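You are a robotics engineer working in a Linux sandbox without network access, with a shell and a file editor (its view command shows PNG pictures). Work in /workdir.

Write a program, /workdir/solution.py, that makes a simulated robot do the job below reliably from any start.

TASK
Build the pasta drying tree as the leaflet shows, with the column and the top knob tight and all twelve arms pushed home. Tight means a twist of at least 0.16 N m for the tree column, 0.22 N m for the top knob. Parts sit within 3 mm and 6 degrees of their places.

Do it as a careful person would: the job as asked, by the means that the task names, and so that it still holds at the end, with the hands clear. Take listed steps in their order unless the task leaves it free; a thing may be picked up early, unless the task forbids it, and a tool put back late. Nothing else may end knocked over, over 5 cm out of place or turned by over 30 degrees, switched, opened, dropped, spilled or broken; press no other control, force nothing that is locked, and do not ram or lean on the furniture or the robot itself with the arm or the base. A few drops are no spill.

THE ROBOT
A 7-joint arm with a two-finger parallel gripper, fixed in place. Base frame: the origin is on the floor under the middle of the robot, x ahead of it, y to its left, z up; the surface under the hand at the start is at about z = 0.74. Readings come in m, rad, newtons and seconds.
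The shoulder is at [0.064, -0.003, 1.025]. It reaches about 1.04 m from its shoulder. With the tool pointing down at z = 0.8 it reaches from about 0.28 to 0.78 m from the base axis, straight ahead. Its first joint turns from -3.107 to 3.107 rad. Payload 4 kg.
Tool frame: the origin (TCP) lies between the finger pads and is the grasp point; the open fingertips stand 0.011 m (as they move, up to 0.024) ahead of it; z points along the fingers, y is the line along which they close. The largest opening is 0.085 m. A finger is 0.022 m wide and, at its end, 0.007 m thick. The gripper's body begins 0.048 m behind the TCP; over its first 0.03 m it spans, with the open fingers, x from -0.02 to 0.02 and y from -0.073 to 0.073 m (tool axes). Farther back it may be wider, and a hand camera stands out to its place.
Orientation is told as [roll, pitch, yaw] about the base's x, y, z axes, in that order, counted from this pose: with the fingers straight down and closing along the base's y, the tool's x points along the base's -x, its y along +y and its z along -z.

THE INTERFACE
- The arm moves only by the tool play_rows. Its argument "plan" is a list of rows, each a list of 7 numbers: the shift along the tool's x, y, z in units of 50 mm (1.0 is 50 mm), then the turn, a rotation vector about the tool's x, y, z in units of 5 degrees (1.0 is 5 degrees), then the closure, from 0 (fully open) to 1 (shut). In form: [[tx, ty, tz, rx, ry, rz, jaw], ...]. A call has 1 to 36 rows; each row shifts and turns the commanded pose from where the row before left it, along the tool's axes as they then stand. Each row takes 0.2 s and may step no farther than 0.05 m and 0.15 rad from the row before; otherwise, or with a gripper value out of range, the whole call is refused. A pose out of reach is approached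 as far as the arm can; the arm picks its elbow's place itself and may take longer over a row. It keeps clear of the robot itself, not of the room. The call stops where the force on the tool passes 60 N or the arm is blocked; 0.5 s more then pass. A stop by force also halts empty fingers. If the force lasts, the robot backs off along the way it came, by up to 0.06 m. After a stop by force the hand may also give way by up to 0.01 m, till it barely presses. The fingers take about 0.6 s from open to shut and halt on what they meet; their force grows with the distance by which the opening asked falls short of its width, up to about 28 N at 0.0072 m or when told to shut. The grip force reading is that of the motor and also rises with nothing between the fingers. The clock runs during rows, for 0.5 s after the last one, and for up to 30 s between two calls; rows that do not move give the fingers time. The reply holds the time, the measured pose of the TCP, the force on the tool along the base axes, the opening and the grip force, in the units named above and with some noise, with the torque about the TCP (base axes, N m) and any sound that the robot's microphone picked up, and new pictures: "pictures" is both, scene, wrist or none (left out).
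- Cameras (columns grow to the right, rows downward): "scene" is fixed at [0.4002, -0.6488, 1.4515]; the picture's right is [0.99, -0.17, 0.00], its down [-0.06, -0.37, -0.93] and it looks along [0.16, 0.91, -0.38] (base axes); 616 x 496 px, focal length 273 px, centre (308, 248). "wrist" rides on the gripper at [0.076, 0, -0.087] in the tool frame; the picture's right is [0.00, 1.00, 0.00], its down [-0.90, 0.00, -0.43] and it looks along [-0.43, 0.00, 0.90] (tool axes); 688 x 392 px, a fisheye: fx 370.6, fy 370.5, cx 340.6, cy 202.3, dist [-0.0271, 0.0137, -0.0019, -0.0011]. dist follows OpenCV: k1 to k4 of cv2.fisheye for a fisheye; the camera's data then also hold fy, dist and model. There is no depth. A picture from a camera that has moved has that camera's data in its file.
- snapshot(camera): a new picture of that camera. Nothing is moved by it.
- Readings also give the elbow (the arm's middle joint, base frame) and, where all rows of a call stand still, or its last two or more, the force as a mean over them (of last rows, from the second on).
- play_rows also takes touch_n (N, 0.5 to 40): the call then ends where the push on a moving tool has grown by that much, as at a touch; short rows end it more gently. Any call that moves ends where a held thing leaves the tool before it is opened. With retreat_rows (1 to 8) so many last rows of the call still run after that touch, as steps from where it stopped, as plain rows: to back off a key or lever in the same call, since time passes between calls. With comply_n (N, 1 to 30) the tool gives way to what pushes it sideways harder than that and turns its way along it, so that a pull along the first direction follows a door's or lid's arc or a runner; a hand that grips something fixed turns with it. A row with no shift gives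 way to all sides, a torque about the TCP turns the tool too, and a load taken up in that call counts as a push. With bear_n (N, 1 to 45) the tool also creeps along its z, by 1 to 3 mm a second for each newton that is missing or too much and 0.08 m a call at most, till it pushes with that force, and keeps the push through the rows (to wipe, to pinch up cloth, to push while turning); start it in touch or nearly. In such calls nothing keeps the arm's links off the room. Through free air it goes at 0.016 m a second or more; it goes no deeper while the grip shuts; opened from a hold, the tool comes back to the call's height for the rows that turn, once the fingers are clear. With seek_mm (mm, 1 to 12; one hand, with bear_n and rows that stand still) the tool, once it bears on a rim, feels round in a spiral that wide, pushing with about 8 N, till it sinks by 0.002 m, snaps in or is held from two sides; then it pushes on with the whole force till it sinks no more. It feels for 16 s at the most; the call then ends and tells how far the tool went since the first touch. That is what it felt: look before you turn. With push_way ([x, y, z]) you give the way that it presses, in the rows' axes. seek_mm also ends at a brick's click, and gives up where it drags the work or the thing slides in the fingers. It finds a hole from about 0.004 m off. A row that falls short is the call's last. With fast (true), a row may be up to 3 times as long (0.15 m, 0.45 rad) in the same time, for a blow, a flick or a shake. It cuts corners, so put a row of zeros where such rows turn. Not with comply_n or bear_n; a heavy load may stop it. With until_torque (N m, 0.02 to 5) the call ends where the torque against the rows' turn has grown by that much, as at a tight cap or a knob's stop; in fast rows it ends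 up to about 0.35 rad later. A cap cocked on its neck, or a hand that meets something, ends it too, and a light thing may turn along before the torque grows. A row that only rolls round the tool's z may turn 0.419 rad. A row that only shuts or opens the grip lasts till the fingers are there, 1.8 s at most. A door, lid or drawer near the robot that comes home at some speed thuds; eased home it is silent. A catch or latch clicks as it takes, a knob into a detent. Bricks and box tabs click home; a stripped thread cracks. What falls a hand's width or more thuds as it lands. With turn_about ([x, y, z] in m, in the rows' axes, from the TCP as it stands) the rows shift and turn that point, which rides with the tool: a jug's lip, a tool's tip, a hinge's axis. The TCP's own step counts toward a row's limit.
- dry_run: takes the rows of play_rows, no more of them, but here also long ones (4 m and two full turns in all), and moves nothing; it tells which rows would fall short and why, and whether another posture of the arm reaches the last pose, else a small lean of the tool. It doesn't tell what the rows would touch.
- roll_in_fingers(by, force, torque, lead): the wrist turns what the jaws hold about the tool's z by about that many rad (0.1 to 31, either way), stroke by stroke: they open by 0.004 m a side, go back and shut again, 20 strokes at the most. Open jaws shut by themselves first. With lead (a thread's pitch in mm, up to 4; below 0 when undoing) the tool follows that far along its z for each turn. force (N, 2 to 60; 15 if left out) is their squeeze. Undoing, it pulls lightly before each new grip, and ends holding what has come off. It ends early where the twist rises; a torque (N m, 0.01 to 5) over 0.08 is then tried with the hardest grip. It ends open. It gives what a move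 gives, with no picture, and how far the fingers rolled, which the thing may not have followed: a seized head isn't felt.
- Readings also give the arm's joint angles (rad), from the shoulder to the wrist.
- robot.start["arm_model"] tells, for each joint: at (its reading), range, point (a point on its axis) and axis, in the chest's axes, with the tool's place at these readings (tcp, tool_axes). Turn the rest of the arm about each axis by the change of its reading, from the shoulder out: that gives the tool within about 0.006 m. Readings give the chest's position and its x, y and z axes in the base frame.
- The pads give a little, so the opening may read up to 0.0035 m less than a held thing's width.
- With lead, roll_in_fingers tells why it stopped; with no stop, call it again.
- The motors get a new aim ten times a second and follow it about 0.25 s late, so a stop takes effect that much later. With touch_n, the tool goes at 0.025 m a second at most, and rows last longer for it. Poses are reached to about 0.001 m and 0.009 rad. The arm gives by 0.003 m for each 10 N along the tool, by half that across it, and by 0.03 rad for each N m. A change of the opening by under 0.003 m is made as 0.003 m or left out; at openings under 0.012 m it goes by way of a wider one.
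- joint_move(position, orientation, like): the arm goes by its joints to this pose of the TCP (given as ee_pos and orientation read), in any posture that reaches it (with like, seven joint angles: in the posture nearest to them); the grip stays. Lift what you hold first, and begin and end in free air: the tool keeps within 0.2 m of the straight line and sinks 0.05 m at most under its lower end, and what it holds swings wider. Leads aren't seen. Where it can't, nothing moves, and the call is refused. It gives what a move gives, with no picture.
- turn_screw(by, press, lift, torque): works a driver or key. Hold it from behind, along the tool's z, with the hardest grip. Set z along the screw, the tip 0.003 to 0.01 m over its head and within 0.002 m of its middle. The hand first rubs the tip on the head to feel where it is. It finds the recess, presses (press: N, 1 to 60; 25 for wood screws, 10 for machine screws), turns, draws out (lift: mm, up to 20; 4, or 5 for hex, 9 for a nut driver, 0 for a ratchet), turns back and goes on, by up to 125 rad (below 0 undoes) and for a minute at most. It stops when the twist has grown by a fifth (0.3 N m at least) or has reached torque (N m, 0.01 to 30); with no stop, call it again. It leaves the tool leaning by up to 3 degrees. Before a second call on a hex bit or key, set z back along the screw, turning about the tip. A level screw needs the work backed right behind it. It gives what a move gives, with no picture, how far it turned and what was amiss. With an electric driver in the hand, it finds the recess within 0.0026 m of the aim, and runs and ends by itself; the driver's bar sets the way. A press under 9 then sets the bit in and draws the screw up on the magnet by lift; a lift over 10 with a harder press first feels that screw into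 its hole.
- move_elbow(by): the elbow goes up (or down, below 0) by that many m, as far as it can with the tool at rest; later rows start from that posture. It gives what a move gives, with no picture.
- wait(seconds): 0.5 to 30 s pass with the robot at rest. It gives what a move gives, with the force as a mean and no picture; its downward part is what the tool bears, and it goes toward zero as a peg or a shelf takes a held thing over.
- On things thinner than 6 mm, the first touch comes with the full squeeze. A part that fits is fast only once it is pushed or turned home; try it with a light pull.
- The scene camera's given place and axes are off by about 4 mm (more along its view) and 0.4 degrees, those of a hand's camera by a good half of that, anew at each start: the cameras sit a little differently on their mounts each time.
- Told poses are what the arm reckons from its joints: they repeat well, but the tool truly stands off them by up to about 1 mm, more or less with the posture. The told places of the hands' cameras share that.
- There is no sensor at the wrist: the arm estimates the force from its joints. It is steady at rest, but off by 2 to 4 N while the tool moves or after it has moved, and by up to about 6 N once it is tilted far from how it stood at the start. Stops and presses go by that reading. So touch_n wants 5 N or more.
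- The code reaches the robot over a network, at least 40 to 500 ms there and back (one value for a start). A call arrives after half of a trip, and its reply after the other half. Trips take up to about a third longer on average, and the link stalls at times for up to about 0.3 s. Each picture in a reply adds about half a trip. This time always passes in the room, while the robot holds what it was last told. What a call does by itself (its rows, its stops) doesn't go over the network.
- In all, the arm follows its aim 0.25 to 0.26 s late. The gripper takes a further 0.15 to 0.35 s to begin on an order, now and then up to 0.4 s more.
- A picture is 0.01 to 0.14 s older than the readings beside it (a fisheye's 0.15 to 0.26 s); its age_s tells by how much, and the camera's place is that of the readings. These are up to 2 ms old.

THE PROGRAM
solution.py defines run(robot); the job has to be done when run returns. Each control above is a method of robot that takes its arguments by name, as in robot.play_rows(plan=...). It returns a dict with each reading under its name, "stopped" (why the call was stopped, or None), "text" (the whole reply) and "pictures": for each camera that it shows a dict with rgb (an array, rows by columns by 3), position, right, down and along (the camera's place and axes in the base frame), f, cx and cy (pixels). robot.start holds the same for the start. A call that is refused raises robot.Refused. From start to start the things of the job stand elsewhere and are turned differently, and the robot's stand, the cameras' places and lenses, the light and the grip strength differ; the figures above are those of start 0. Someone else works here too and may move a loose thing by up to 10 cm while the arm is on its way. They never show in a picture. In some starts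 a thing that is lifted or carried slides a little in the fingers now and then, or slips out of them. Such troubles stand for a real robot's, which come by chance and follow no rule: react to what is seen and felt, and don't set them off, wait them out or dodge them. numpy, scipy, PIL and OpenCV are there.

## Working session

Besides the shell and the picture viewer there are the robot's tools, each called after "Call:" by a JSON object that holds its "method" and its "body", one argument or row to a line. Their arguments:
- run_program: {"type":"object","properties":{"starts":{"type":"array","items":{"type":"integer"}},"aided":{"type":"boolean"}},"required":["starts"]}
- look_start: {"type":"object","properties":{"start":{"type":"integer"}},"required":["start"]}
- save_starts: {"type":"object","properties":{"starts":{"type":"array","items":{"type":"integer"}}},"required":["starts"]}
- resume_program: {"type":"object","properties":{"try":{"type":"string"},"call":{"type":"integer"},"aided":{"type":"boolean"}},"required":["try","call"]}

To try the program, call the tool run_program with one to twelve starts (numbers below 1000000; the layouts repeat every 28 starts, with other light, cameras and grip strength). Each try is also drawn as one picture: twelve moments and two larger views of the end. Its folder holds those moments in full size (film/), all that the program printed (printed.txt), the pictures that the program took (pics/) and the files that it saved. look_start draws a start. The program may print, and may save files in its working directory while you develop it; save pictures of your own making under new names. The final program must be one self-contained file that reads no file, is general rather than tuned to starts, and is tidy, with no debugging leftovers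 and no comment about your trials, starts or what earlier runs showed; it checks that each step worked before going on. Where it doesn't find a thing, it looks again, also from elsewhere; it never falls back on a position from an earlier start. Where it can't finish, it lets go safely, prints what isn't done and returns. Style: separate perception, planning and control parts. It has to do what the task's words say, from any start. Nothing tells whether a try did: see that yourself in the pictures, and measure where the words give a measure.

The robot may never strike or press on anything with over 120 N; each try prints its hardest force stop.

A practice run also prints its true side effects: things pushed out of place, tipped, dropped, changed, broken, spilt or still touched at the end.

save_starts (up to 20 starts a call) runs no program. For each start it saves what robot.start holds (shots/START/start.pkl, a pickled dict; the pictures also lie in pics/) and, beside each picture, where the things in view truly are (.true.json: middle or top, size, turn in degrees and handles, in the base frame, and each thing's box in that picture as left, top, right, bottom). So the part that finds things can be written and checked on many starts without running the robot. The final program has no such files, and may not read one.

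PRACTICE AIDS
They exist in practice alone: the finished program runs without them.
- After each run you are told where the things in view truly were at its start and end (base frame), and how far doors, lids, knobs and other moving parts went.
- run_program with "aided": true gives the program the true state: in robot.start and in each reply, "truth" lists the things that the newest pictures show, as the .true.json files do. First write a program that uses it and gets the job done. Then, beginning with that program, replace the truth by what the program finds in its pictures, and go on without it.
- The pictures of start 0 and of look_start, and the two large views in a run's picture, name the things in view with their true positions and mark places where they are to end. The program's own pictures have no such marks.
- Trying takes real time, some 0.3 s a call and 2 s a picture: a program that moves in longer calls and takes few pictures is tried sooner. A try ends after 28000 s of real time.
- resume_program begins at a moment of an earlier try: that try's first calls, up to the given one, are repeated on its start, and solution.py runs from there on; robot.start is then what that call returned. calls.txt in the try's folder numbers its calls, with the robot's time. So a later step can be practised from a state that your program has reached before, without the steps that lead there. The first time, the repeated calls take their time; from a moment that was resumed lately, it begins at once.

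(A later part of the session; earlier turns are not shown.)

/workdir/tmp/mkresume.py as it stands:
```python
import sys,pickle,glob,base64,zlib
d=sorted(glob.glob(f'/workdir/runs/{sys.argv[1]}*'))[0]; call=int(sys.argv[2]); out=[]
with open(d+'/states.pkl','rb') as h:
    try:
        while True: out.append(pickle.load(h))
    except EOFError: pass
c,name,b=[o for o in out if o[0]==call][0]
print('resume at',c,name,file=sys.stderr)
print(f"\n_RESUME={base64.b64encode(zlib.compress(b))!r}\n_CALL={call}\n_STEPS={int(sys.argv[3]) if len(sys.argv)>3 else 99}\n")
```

```bash
cd /workdir; for s in 8 10; do echo == $s; cut -c1-330 runs/046_start$s/trace.txt | grep -v "sighted"; done
```

```text
== 8
[0 0s c0] STEP survey
[22 37s c1] stock c0.89 h1.00 h0.99 h0.96 s0.93 s0.93 s0.86 k1.00 a1.00 a0.99 a0.99 a0.96 a0.96 a0.91 a0.85 a0.79 a0.76 a0.73 a0.73 a0.69
[33 77s c19] stock c0.89 h1.00 h0.98 h0.96 s0.98 s0.94 s0.85 k1.00 a1.00 a1.00 a0.98 a0.97 a0.97 a0.93 a0.83 a0.78 a0.77 a0.73 a0.72 a0.66
[33 77s c19] STEP corner
[33 77s c19] pick arm 1.53 lean 1.37 [21.7  0.  84.9]
[37 102s c37] refit arm 0.77 [-0.8754  0.8757  0.    ] [ 0.5087 -0.3342  0.762 ]
[37 102s c37]    anew 1.55 26.00 lean 1.37 [21.7  0.  84.9]
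[53 136s c38] refit arm 1.00 [-3.4 -0.8  0. ] [ 0.6149 -0.4007  0.746 ]
[78 188s c39] stock c0.85 h0.99 h0.99 h0.98 s0.91 s0.87 s0.87 k1.00 a0.99 a0.98 a0.98 a0.96 a0.96 a0.94 a0.93 a0.84 a0.77 a0.76 a0.69 a0.66
[79 188s c39] TRUTH cornered [((0.503, -0.419, 0.762), -4.0, 6), ((0.506, -0.376, 0.762), -4.0, 9), ((0.675, -0.39, 0.746), 99.0, 45)]
[79 188s c39] cornered [array([ 0.674, -0.391,  0.749])]
[85 224s c60] refit arm 1.00 [ 0.7  0.6 -2.6] [ 0.6749 -0.3906  0.746 ]
[85 224s c60] shove [ 674.9 -390.6  746. ] [ 675.6 -489.9  765.9] [-23.8 158.2   0. ] [-0.  0.  0.] [ 0.1 -1.  -0.  -0.9 -0.1 -0.5  0.5  0.1 -0.9]
[91 249s c66] shoved [ 1.3 -0.1 -0.3] [ 1.1  0.2 -1.3]
[116 292s c67] stock c0.79 h1.00 h1.00 h0.97 s0.95 s0.93 s0.93 k1.00 a1.00 a0.99 a0.99 a0.99 a0.97 a0.94 a0.94 a0.81 a0.75 a0.74 a0.71 a0.64
[117 292s c67] TRUTH after [((0.503, -0.419, 0.762), -4.0, 6), ((0.506, -0.376, 0.762), -4.0, 9), ((0.65, -0.23, 0.746), 99.0, 45)]
[117 292s c67] cornered []
[117 292s c67] pick arm 1.14 lean 1.12 [ 22.3   0.  135.7]
[121 321s c88] refit arm 1.00 [0.025  0.1713 0.    ] [ 0.6502 -0.2304  0.746 ]
[121 321s c88]    anew 1.17 26.00 lean 1.12 [ 22.3   0.  135.7]
[126 329s c88] held arm 0.58 0.96 foot [-0.8 -1.3 -0.4] tip -0.21 11.60
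[126 329s c88] STEP corner veer
[137 353s c89] refit arm 1.00 [0.2969 0.6443 0.    ] [ 0.6231 -0.4289  0.746 ]
[162 401s c90] stock c0.90 h1.00 h1.00 h0.98 s0.90 s0.87 s0.84 k1.00 a1.00 a0.99 a0.96 a0.96 a0.95 a0.89 a0.89 a0.83 a0.81 a0.77 a0.67 a0.67
[163 401s c90] TRUTH cornered [((0.503, -0.419, 0.762), -4.0, 6), ((0.506, -0.376, 0.762), -4.0, 9), ((0.682, -0.421, 0.746), 99.0, 15)]
[163 401s c90] cornered [array([ 0.68 , -0.422,  0.75 ])]
[168 430s c107] refit arm 1.00 [ 2.5  0.3 -4.1] [ 0.6823 -0.4217  0.746 ]
[168 430s c107] shove [ 682.3 -421.7  746. ] [ 683.2 -521.   765.9] [-61.4  65.8   0. ] [-50.2  -7.6   0. ] [ 0.1 -1.  -0.  -0.9 -0.1 -0.5  0.5  0.1 -0.9]
[173 451s c113] shoved [ 0.6 -0.5  0.9] [ 1.5 -0.8 -0.8]
[198 492s c114] stock c0.84 h1.00 h0.99 h0.99 s0.95 s0.94 s0.92 k0.98 a0.99 a0.98 a0.97 a0.97 a0.95 a0.92 a0.85 a0.81 a0.78 a0.74 a0.73 a0.69
[199 492s c114] TRUTH after [((0.503, -0.419, 0.762), -4.0, 6), ((0.506, -0.376, 0.762), -4.0, 9), ((0.677, -0.404, 0.746), 98.0, 15)]
[199 492s c114] cornered [array([ 0.679, -0.404,  0.746])]
[205 522s c130] refit arm 0.99 [-0.9487  0.2273  0.    ] [ 0.6778 -0.404   0.746 ]
[205 522s c130] shove [ 677.8 -404.   746. ] [ 679.3 -498.6  767.9] [-60.1  67.    0. ] [-50.4  -6.6   0. ] [-0.9 -0.1 -0.5 -0.1  1.   0.   0.5  0.1 -0.9]
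[210 545s c135] shoved [ 0.8 -0.6  1.5] [ 0.8  1.3 -1.3]
[235 585s c135] stock c0.85 h1.00 h0.99 h0.98 s0.97 s0.85 s0.84 k0.97 a0.99 a0.99 a0.99 a0.98 a0.95 a0.91 a0.90 a0.85 a0.79 a0.74 a0.71 a0.67
[236 585s c135] TRUTH after [((0.503, -0.419, 0.762), -4.0, 6), ((0.506, -0.376, 0.762), -4.0, 9), ((0.672, -0.383, 0.746), 96.0, 15)]
[236 585s c135] cornered [array([ 0.671, -0.384,  0.75 ])]
[242 621s c156] refit arm 0.99 [ 1.9  0.1 -4.1] [ 0.6725 -0.3844  0.746 ]
[242 621s c156] shove [ 672.5 -384.4  746. ] [ 649.5 -292.3  768. ] [-43.1 -79.    0. ] [-50.6  -5.1   0. ] [-1.  -0.1 -0.2 -0.1  1.   0.   0.2  0.  -1. ]
[247 643s c161] shoved [ 1.1  0.7 -0.8] [ 2.2 -0.3 -0.8]
[272 687s c161] stock c0.76 h1.00 h1.00 h0.97 s0.95 s0.95 s0.93 k1.00 a1.00 a0.98 a0.98 a0.95 a0.94 a0.94 a0.94 a0.77 a0.70 a0.70 a0.69 a0.64
[273 687s c161] TRUTH after [((0.503, -0.419, 0.762), -4.0, 6), ((0.506, -0.376, 0.762), -4.0, 10), ((0.672, -0.401, 0.746), 97.0, 15)]
[273 687s c161] cornered [array([ 0.672, -0.403,  0.749])]
[278 722s c181] refit arm 0.99 [ 0.7  1.  -2.7] [ 0.6728 -0.4019  0.746 ]
[278 722s c181] shove [ 672.8 -401.9  746. ] [ 673.8 -496.5  767.9] [-59.8  67.3   0. ] [-50.4  -6.4   0. ] [-0.9 -0.1 -0.5 -0.1  1.   0.   0.5  0.1 -0.9]
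[283 745s c186] shoved [ 1.3 -0.   1.3] [ 1.7 -0.1  0.8]
[308 783s c187] stock c0.90 h1.00 h1.00 h0.99 s0.90 s0.87 s0.83 k0.99 a0.99 a0.98 a0.98 a0.96 a0.96 a0.88 a0.83 a0.76 a0.75 a0.75 a0.70 a0.69
[309 783s c187] TRUTH after [((0.503, -0.419, 0.762), -4.0, 6), ((0.506, -0.376, 0.762), -4.0, 10), ((0.669, -0.385, 0.746), 96.0, 15)]
[309 783s c187] pick arm 1.54 lean 1.37 [21.7  0.  84.9]
[314 807s c201] refit arm 1.00 [-1.5  0.5  0. ] [ 0.6732 -0.0498  0.746 ]
[314 807s c201]    anew 1.55 26.00 lean 1.37 [21.7  0.  84.9]
[319 815s c201] held arm 0.93 0.94 foot [ 0.4 -0.1 -0.5] tip -0.18 12.00
[319 815s c201] STEP lay spacer
[325 826s c202] pick spacer 1.52 lean 0.65 [ 9.   0.  29.7]
[327 832s c202] refit spacer 0.90 [0.379  0.0131 0.    ] [ 0.3235 -0.1005  0.75  ]
[327 832s c202]    anew 1.52 50.00 lean 0.65 [ 9.   0.  29.7]
[353 877s c203] stock c0.84 h1.00 h0.99 h0.99 s0.93 s0.92[ 0.711 -0.066  0.754][-0.    1.   -0.01] s0.92 k1.00 a1.00 a1.00 a0.98 a0.97 a0.94 a0.85 a0.84 a0.81 a0.76 a0.73 a0.72 a0.68
[354 877s c203] TRUTH laid [((0.71, -0.065, 0.754), 1.0, 90)]
[354 877s c203] pick spacer 1.50 lean 0.80 [14.3  0.  28.5]
[358 898s c215] refit spacer 0.96 [-0.7849 -0.0043 -0.2911] [ 0.71   -0.066   0.7538]
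[358 898s c215]    anew 1.50 50.00 lean 0.80 [14.3  0.  28.5]
[363 906s c215] held spacer 0.72 0.82 foot [-1.  -0.1  2.7] tip 0.46 27.20
[370 920s c216] TRUTH stood [((0.502, 0.535, 0.816), 109.0, 0), ((0.503, 0.534, 0.75), 106.0, 0), ((0.503, 0.534, 0.752), 107.0, 1), ((0.503, 0.535, 0.787), 109.0, 0), ((0.504, 0.534, 0.75), 107.0, 1)]
[370 920s c216] STEP lay hub
[370 920s c216] pick hub 1.51 lean 0.65 [ 6.7  0.  26.6]
[373 928s c216] refit hub 0.99 [-0.2304 -0.0216  0.    ] [0.4008 0.0715 0.754 ]
[373 928s c216]    anew 1.52 78.00 lean 0.65 [ 6.7  0.  26.6]
[373 928s c216]    yaw -1.09 0.41 88.91
[404 983s c217] stock c0.86 h1.00 h0.97 h0.93[0.352 0.538 0.768][-0.71  0.71 -0.02] s0.95 s0.88 s0.87 k1.00 a1.00 a0.98 a0.98 a0.96 a0.94 a0.91 a0.90 a0.84 a0.82 a0.74 a0.74 a0.68
[405 983s c217] TRUTH laid [((0.351, 0.538, 0.768), 45.0, 90)]
[405 983s c217] pick hub 1.56 lean 0.80 [ 7.9  0.  25.8]
[411 1014s c234] refit hub 0.93 [ 0.0262 -0.3287  0.5449] [0.3521 0.5378 0.7681]
[411 1014s c234]    anew 1.60 78.00 lean 0.80 [ 7.9  0.  25.8]
[411 1014s c234]    yaw 0.69 0.50 45.72
[416 1023s c234] held hub 0.63 1.00 foot [0.4 0.1 0.3] tip 0.71 56.00
[425 1045s c235] TRUTH stood [((0.284, -0.662, 0.754), -150.0, 0), ((0.284, -0.662, 0.756), -150.0, 0), ((0.284, -0.661, 0.754), -151.0, 0), ((0.284, -0.661, 0.788), -150.0, 1), ((0.286, -0.662, 0.816), -150.0, 0), ((0.287, -0.661, 0.816), -150.0, 0)]
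== 10
[0 0s c0] STEP survey
[20 33s c1] stock c0.95 h1.00 h1.00 h0.98 s0.95 s0.93 s0.84 k1.00 a1.00 a0.99 a0.99 a0.99 a0.98 a0.97 a0.94 a0.67 a0.66 a0.66 a0.64 a0.57
[31 71s c17] stock c0.93 h1.00 h1.00 h0.97 s0.95 s0.90 s0.90 k1.00 a1.00 a0.99 a0.99 a0.98 a0.98 a0.97 a0.94 a0.69 a0.66 a0.64 a0.63 a0.57
[31 71s c17] STEP corner
[31 71s c17] pick arm 1.53 lean 1.37 [21.7  0.  84.9]
[35 93s c31] refit arm 1.00 [-1.0005  0.4347  0.    ] [ 0.4563 -0.07    0.746 ]
[35 93s c31]    anew 1.55 26.00 lean 1.37 [21.7  0.  84.9]
[52 124s c32] refit arm 1.00 [-2.7  0.5  0. ] [ 0.6242 -0.2051  0.746 ]
[77 176s c33] stock c0.92 h1.00 h1.00 h1.00 s0.93 s0.91 s0.83 k0.98 a1.00 a0.99 a0.99 a0.99 a0.98 a0.96 a0.80 a0.74 a0.70 a0.67 a0.66 a0.65
[78 176s c33] TRUTH cornered [((0.522, -0.19, 0.762), 3.0, 6), ((0.544, -0.414, 0.746), -177.0, 0), ((0.681, -0.214, 0.746), 83.0, 45)]
[78 176s c33] cornered [array([ 0.682, -0.213,  0.746])]
[83 202s c49] refit arm 1.00 [-1.0016  0.2622  0.    ] [ 0.6813 -0.2129  0.746 ]
[83 202s c49] shove [ 681.3 -212.9  746. ] [ 654.8 -314.   766. ] [ 19.5 158.8   0. ] [0. 0. 0.] [ 0.5  0.4  0.7  0.6 -0.8  0.   0.6  0.4 -0.7]
[90 231s c56] shoved [ 0.  -0.5  1.7] [ 2.8 -0.7 -0.1]
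[118 274s c57] stock c0.89 h1.00 h1.00 h0.98 s0.97 s0.92 s0.82 k1.00 a1.00 a0.99 a0.98 a0.94 a0.92 a0.90 a0.86 a0.72 a0.66 a0.63 a0.62 a0.54
[119 274s c57] TRUTH after [((0.522, -0.19, 0.762), 3.0, 6), ((0.544, -0.414, 0.746), -177.0, 0), ((0.692, -0.172, 0.746), 83.0, 75)]
[119 274s c57] cornered [array([ 0.692, -0.171,  0.746])]
[125 305s c76] refit arm 1.00 [-0.0622  0.1261  0.    ] [ 0.6924 -0.1713  0.746 ]
[125 305s c76] shove [ 692.4 -171.3  746. ] [ 665.6 -272.2  766. ] [ 15.  119.1   0. ] [0. 0. 0.] [ 0.6  0.4  0.7  0.6 -0.8  0.   0.6  0.4 -0.7]
[131 328s c83] shoved [ -8.6 -68.2  -1.1] [ 4.2 -1.5  1. ]
[158 367s c84] stock c0.97 h1.00 h1.00 h0.97 s0.95 s0.94 s0.93 k1.00 a0.99 a0.99 a0.99 a0.99 a0.97 a0.95 a0.73 a0.69 a0.67 a0.66 a0.64 a0.42
[159 367s c84] TRUTH after [((0.522, -0.19, 0.762), 3.0, 6), ((0.544, -0.414, 0.746), -177.0, 0), ((0.704, -0.123, 0.746), 82.0, 105)]
[159 367s c84] cornered []
[159 367s c84] pick arm 1.44 lean 1.27 [22.2  0.  87.2]
[163 396s c105] refit arm 1.00 [-0.5251  0.1072  0.    ] [0.3096 0.0649 0.746 ]
[163 396s c105]    anew 1.45 26.00 lean 1.27 [22.2  0.  87.2]
[168 403s c105] held arm 0.95 0.98 foot [-0.4 -0.7 -0.5] tip -0.26 12.00
[168 403s c105] STEP corner veer
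[179 425s c106] refit arm 1.00 [-1.2921 -0.2404  0.    ] [ 0.6219 -0.2356  0.746 ]
[205 474s c107] stock c0.95 h1.00 h1.00 h0.99 s0.95 s0.94 s0.93 k1.00 a0.99 a0.99 a0.99 a0.95 a0.95 a0.92 a0.80 a0.67 a0.64 a0.64 a0.64 a0.63
[206 474s c107] TRUTH cornered [((0.522, -0.19, 0.762), 3.0, 7), ((0.532, -0.362, 0.762), 3.0, 7), ((0.544, -0.414, 0.746), -177.0, 0), ((0.681, -0.244, 0.746), -92.0, 75), ((0.704, -0.123, 0.746), 82.0, 105)]
[206 474s c107] cornered [array([ 0.68 , -0.244,  0.749]), array([ 0.703, -0.124,  0.751])]
[211 500s c123] refit arm 0.97 [ 0.8  0.7 -2.9] [ 0.681  -0.2431  0.746 ]
[211 500s c123] shove [ 681.  -243.1  746. ] [ 663.8 -336.6  768. ] [-48.1  76.1   0. ] [-50.8   1.9   0. ] [-1.   0.  -0.2  0.   1.   0.   0.2 -0.  -1. ]
[216 521s c127] shoved [ 1.1 -0.6 -0.1] [ 2.8  0.9 -0.9]
[241 560s c128] stock c0.93 h1.00 h0.99 h0.99 s0.93 s0.93 s0.84 k1.00 a1.00 a0.99 a0.99 a0.97 a0.93 a0.86 a0.69 a0.67 a0.66 a0.66 a0.64 a0.55
[242 560s c128] TRUTH after [((0.522, -0.19, 0.762), 3.0, 7), ((0.544, -0.414, 0.746), -177.0, 0), ((0.68, -0.229, 0.746), -93.0, 75), ((0.704, -0.123, 0.746), 82.0, 105)]
[242 560s c128] cornered [array([ 0.681, -0.228,  0.75 ]), array([ 0.699, -0.125,  0.749])]
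[248 592s c147] refit arm 0.99 [-0.3  0.  -3.5] [ 0.6804 -0.2276  0.746 ]
[248 592s c147] shove [ 680.4 -227.6  746. ] [ 680.6 -129.2  766.9] [-36.5 -47.6   0. ] [-33.8   1.8   0. ] [ 0.1  1.   0.   1.  -0.1  0.2  0.2 -0.  -1. ]
[254 612s c152] shoved [ 0.3 -0.1  0.9] [ 1.7 -0.1  0.1]
[280 654s c152] stock c0.88 h1.00 h1.00 h0.98 s0.96 s0.90 s0.82 k1.00 a1.00 a1.00 a0.99 a0.99 a0.98 a0.95 a0.94 a0.70 a0.67 a0.67 a0.60 a0.55
[281 654s c152] TRUTH after [((0.522, -0.19, 0.762), 3.0, 7), ((0.544, -0.414, 0.746), -177.0, 0), ((0.676, -0.255, 0.746), -90.0, 75), ((0.704, -0.123, 0.746), 82.0, 105)]
[281 654s c152] cornered [array([ 0.704, -0.122,  0.749]), array([ 0.676, -0.255,  0.746])]
[286 686s c173] refit arm 0.99 [-0.1455  0.2304  0.    ] [ 0.6762 -0.2543  0.746 ]
[286 686s c173] shove [ 676.2 -254.3  746. ] [ 661.9 -348.3  768. ] [-50.4  74.6   0. ] [-50.8   0.3   0. ] [-1.   0.  -0.2  0.   1.   0.   0.2 -0.  -1. ]
[291 706s c176] shoved [ 1.2 -0.5  0.1] [ 1.5  0.1 -1.2]
[316 743s c177] stock c0.96 h1.00 h1.00 h0.97 s0.99 s0.94 s0.91 k1.00 a0.99 a0.98 a0.98 a0.97 a0.95 a0.81 a0.70 a0.68 a0.68 a0.67 a0.67 a0.42
[317 743s c177] TRUTH after [((0.522, -0.19, 0.762), 3.0, 7), ((0.544, -0.414, 0.746), -177.0, 0), ((0.676, -0.244, 0.746), -91.0, 75), ((0.704, -0.123, 0.746), 82.0, 105)]
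[317 743s c177] cornered [array([ 0.678, -0.243,  0.746])]
[323 771s c191] refit arm 1.00 [-1.3  0.6  0. ] [ 0.6763 -0.2427  0.746 ]
[323 771s c191] shove [ 676.3 -242.7  746. ] [ 661.3 -336.5  768. ] [-49.8  75.    0. ] [-50.8   0.7   0. ] [-1.   0.  -0.2  0.   1.   0.   0.2 -0.  -1. ]
[328 792s c195] shoved [ 0.2 -0.4 -0.8] [ 1.1 -0.4 -0.2]
[353 830s c195] stock c0.95 h1.00 h1.00 h0.99 s0.93 s0.92 s0.89 k1.00 a1.00 a0.98 a0.97 a0.93 a0.92 a0.90 a0.80 a0.71 a0.70 a0.68 a0.61 a0.60
[354 830s c195] TRUTH after [((0.522, -0.19, 0.762), 3.0, 7), ((0.544, -0.414, 0.746), -177.0, 0), ((0.676, -0.229, 0.746), -92.0, 75), ((0.704, -0.123, 0.746), 82.0, 105)]
[354 830s c195] pick arm 1.55 lean 1.37 [21.7  0.  84.9]
[364 863s c212] refit arm 1.00 [-1.0661  0.3284  0.    ] [0.6473 0.3435 0.746 ]
[364 863s c212]    anew 1.55 26.00 lean 1.37 [21.7  0.  84.9]
[369 871s c212] TROUBLE the fingers closed to 0 mm and not on the arm
[387 897s c212] stock c0.90 h1.00 h1.00 h1.00 s0.95 s0.91 s0.82 k1.00 a0.98 a0.56 a1.00 a0.99 a0.98 a0.97 a0.95 a0.74 a0.68 a0.66 a0.66 a0.66
[387 897s c212] pick arm 1.54 lean 1.37 [21.7  0.  84.9]
[391 916s c223] refit arm 1.00 [-1.7  0.1  0. ] [0.6516 0.2891 0.746 ]
[391 916s c223]    anew 1.55 26.00 lean 1.37 [21.7  0.  84.9]
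[407 948s c224] refit arm 1.00 [ 3.2 -2.3  0. ] [ 0.6264 -0.2377  0.746 ]
[407 948s c224] TROUBLE the arm lies where it can neither be picked up nor pushed away
[407 948s c224] STEP lay spacer
[407 948s c224] pick spacer 1.10 lean 0.80 [10.7  0.  28.5]
[409 955s c224] refit spacer 0.91 [-0.176   0.0591  0.    ] [0.6765 0.068  0.75  ]
[409 955s c224]    anew 1.13 50.00 lean 0.80 [10.7  0.  28.5]
[438 1011s c225] stock c0.88 h1.00 h1.00 h0.98 s0.97 s0.92[ 0.409 -0.092  0.754][0.02 1.   0.02] s0.81 k1.00 a0.99 a0.96 a1.00 a0.99 a0.99 a0.97 a0.95 a0.70 a0.62 a0.61 a0.60 a0.56
[439 1011s c225] TRUTH laid [((0.273, -0.096, 0.75), -149.0, 0), ((0.409, -0.093, 0.754), 0.0, 90)]
[439 1011s c225] pick spacer 1.32 lean 0.95 [16.2  0.  26.8]
[443 1033s c241] refit spacer 0.97 [-0.4906 -0.7361 -0.5111] [ 0.409  -0.0927  0.7534]
[443 1033s c241]    anew 1.32 50.00 lean 0.95 [16.2  0.  26.8]
[448 1041s c241] held spacer 0.89 1.00 foot [-0.2  0.  -0.2] tip -0.21 27.50
[448 1041s c241] TROUBLE the spacer cannot be brought to its place as it is held
[448 1041s c241] TROUBLE the spacer cannot be brought to its place as it is held
[448 1041s c241] STEP lay hub
[448 1041s c241] TROUBLE the spacer cannot be brought to its place as it is held
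[448 1041s c241] TROUBLE the spacer cannot be brought to its place as it is held
```

View /workdir/runs/046_start10/film.png

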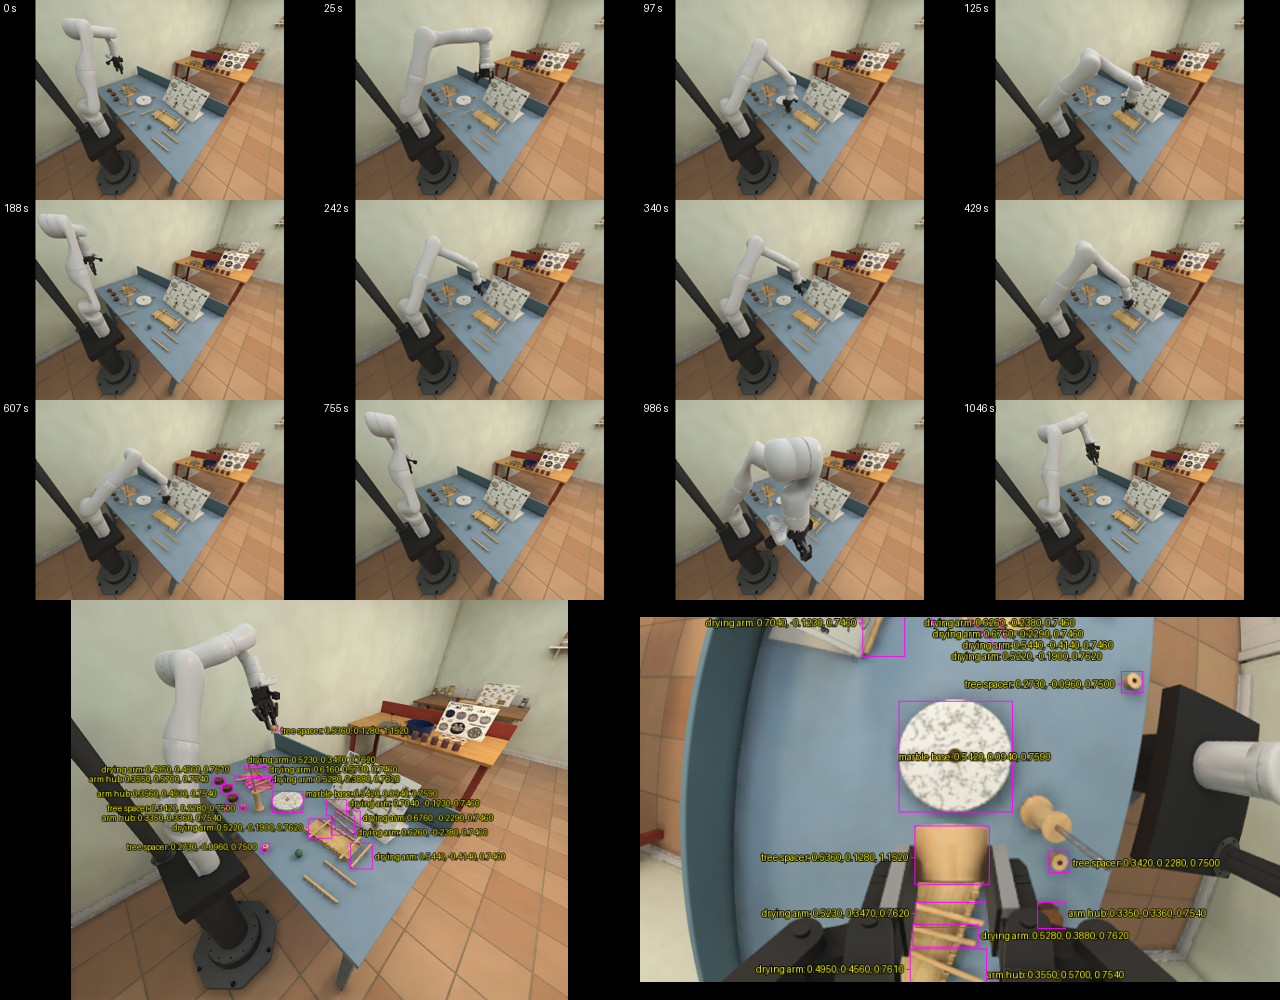

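```bash
cd /workdir && ls && wc -l src/*.py && cat build.sh && ls exp tmp | head -100
```

```text
build.sh
exp
pics
runs
shots
solution.py
src
start0
tmp
    94 src/00_head.py
   254 src/10_geometry.py
   438 src/20_views.py
   316 src/30_finding.py
   200 src/40_planning.py
   402 src/50_grasps.py
   159 src/60_control.py
   279 src/70_looking.py
   344 src/80_hands.py
   176 src/90_job.py
  2662 total
#!/bin/bash
# usage: build.sh [debug|final|resume RUN CALL [STEPS] [exp.py]|experiment.py]
cd /workdir
case "$1" in
 final) cat src/[0-9]*.py | python3 tmp/strip.py > solution.py;;
 debug|"") cat src/[0-9]*.py exp/trace.py > solution.py;;
 resume) (cat src/[0-9]*.py $5; python3 tmp/mkresume.py $2 $3 $4; cat exp/trace.py) > solution.py;;
 *) cat src/[0-9]*.py "$@" exp/trace.py > solution.py;;
esac
python3 -c "import ast;ast.parse(open('/workdir/solution.py').read())"
(cat src/[0-9]*.py; echo; echo "def trace(*a): print(*[np.round(v,4) if isinstance(v,(float,np.ndarray)) else v for v in a])") > tmp/lib.py
exp:
calib.py
common.py
e1.py
e10.py
e11.py
e12.py
e13.py
e14.py
e15.py
e16.py
e17.py
e18.py
e19.py
e2.py
e20.py
e3.py
e4.py
e5.py
e6.py
e7.py
e8.py
e9.py
survey.py
trace.py
x_corner.py
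x_drop.py

tmp:
a.png
b.png
data.py
dbg.py
e1.py
e2.py
e3.py
e4.py
ed.py
explib.py
geo.py
lib.py
mkresume.py
mont.py
mosaic.py
rundbg.py
scene0.pkl
scene1.pkl
scene10.pkl
scene11.pkl
scene12.pkl
scene13.pkl
scene2.pkl
scene3.pkl
scene4.pkl
scene5.pkl
scene6.pkl
scene7.pkl
scene8.pkl
scene9.pkl
src_041
t_7.py
t_a.py
t_b.py
t_c.py
t_cal.py
t_cal2.py
t_cal3.py
t_col.py
t_conf.py
t_corner.py
t_d.py
t_e.py
t_f.py
t_feas.py
t_feas2.py
t_g.py
t_h.py
t_hand.py
t_held.py
t_held2.py
t_holes.py
t_holes2.py
t_i.py
t_ins.py
t_j.py
t_prof.py
t_scene.py
t_shove.py
t_stuck.py
t_vis.py
t_w.py
```

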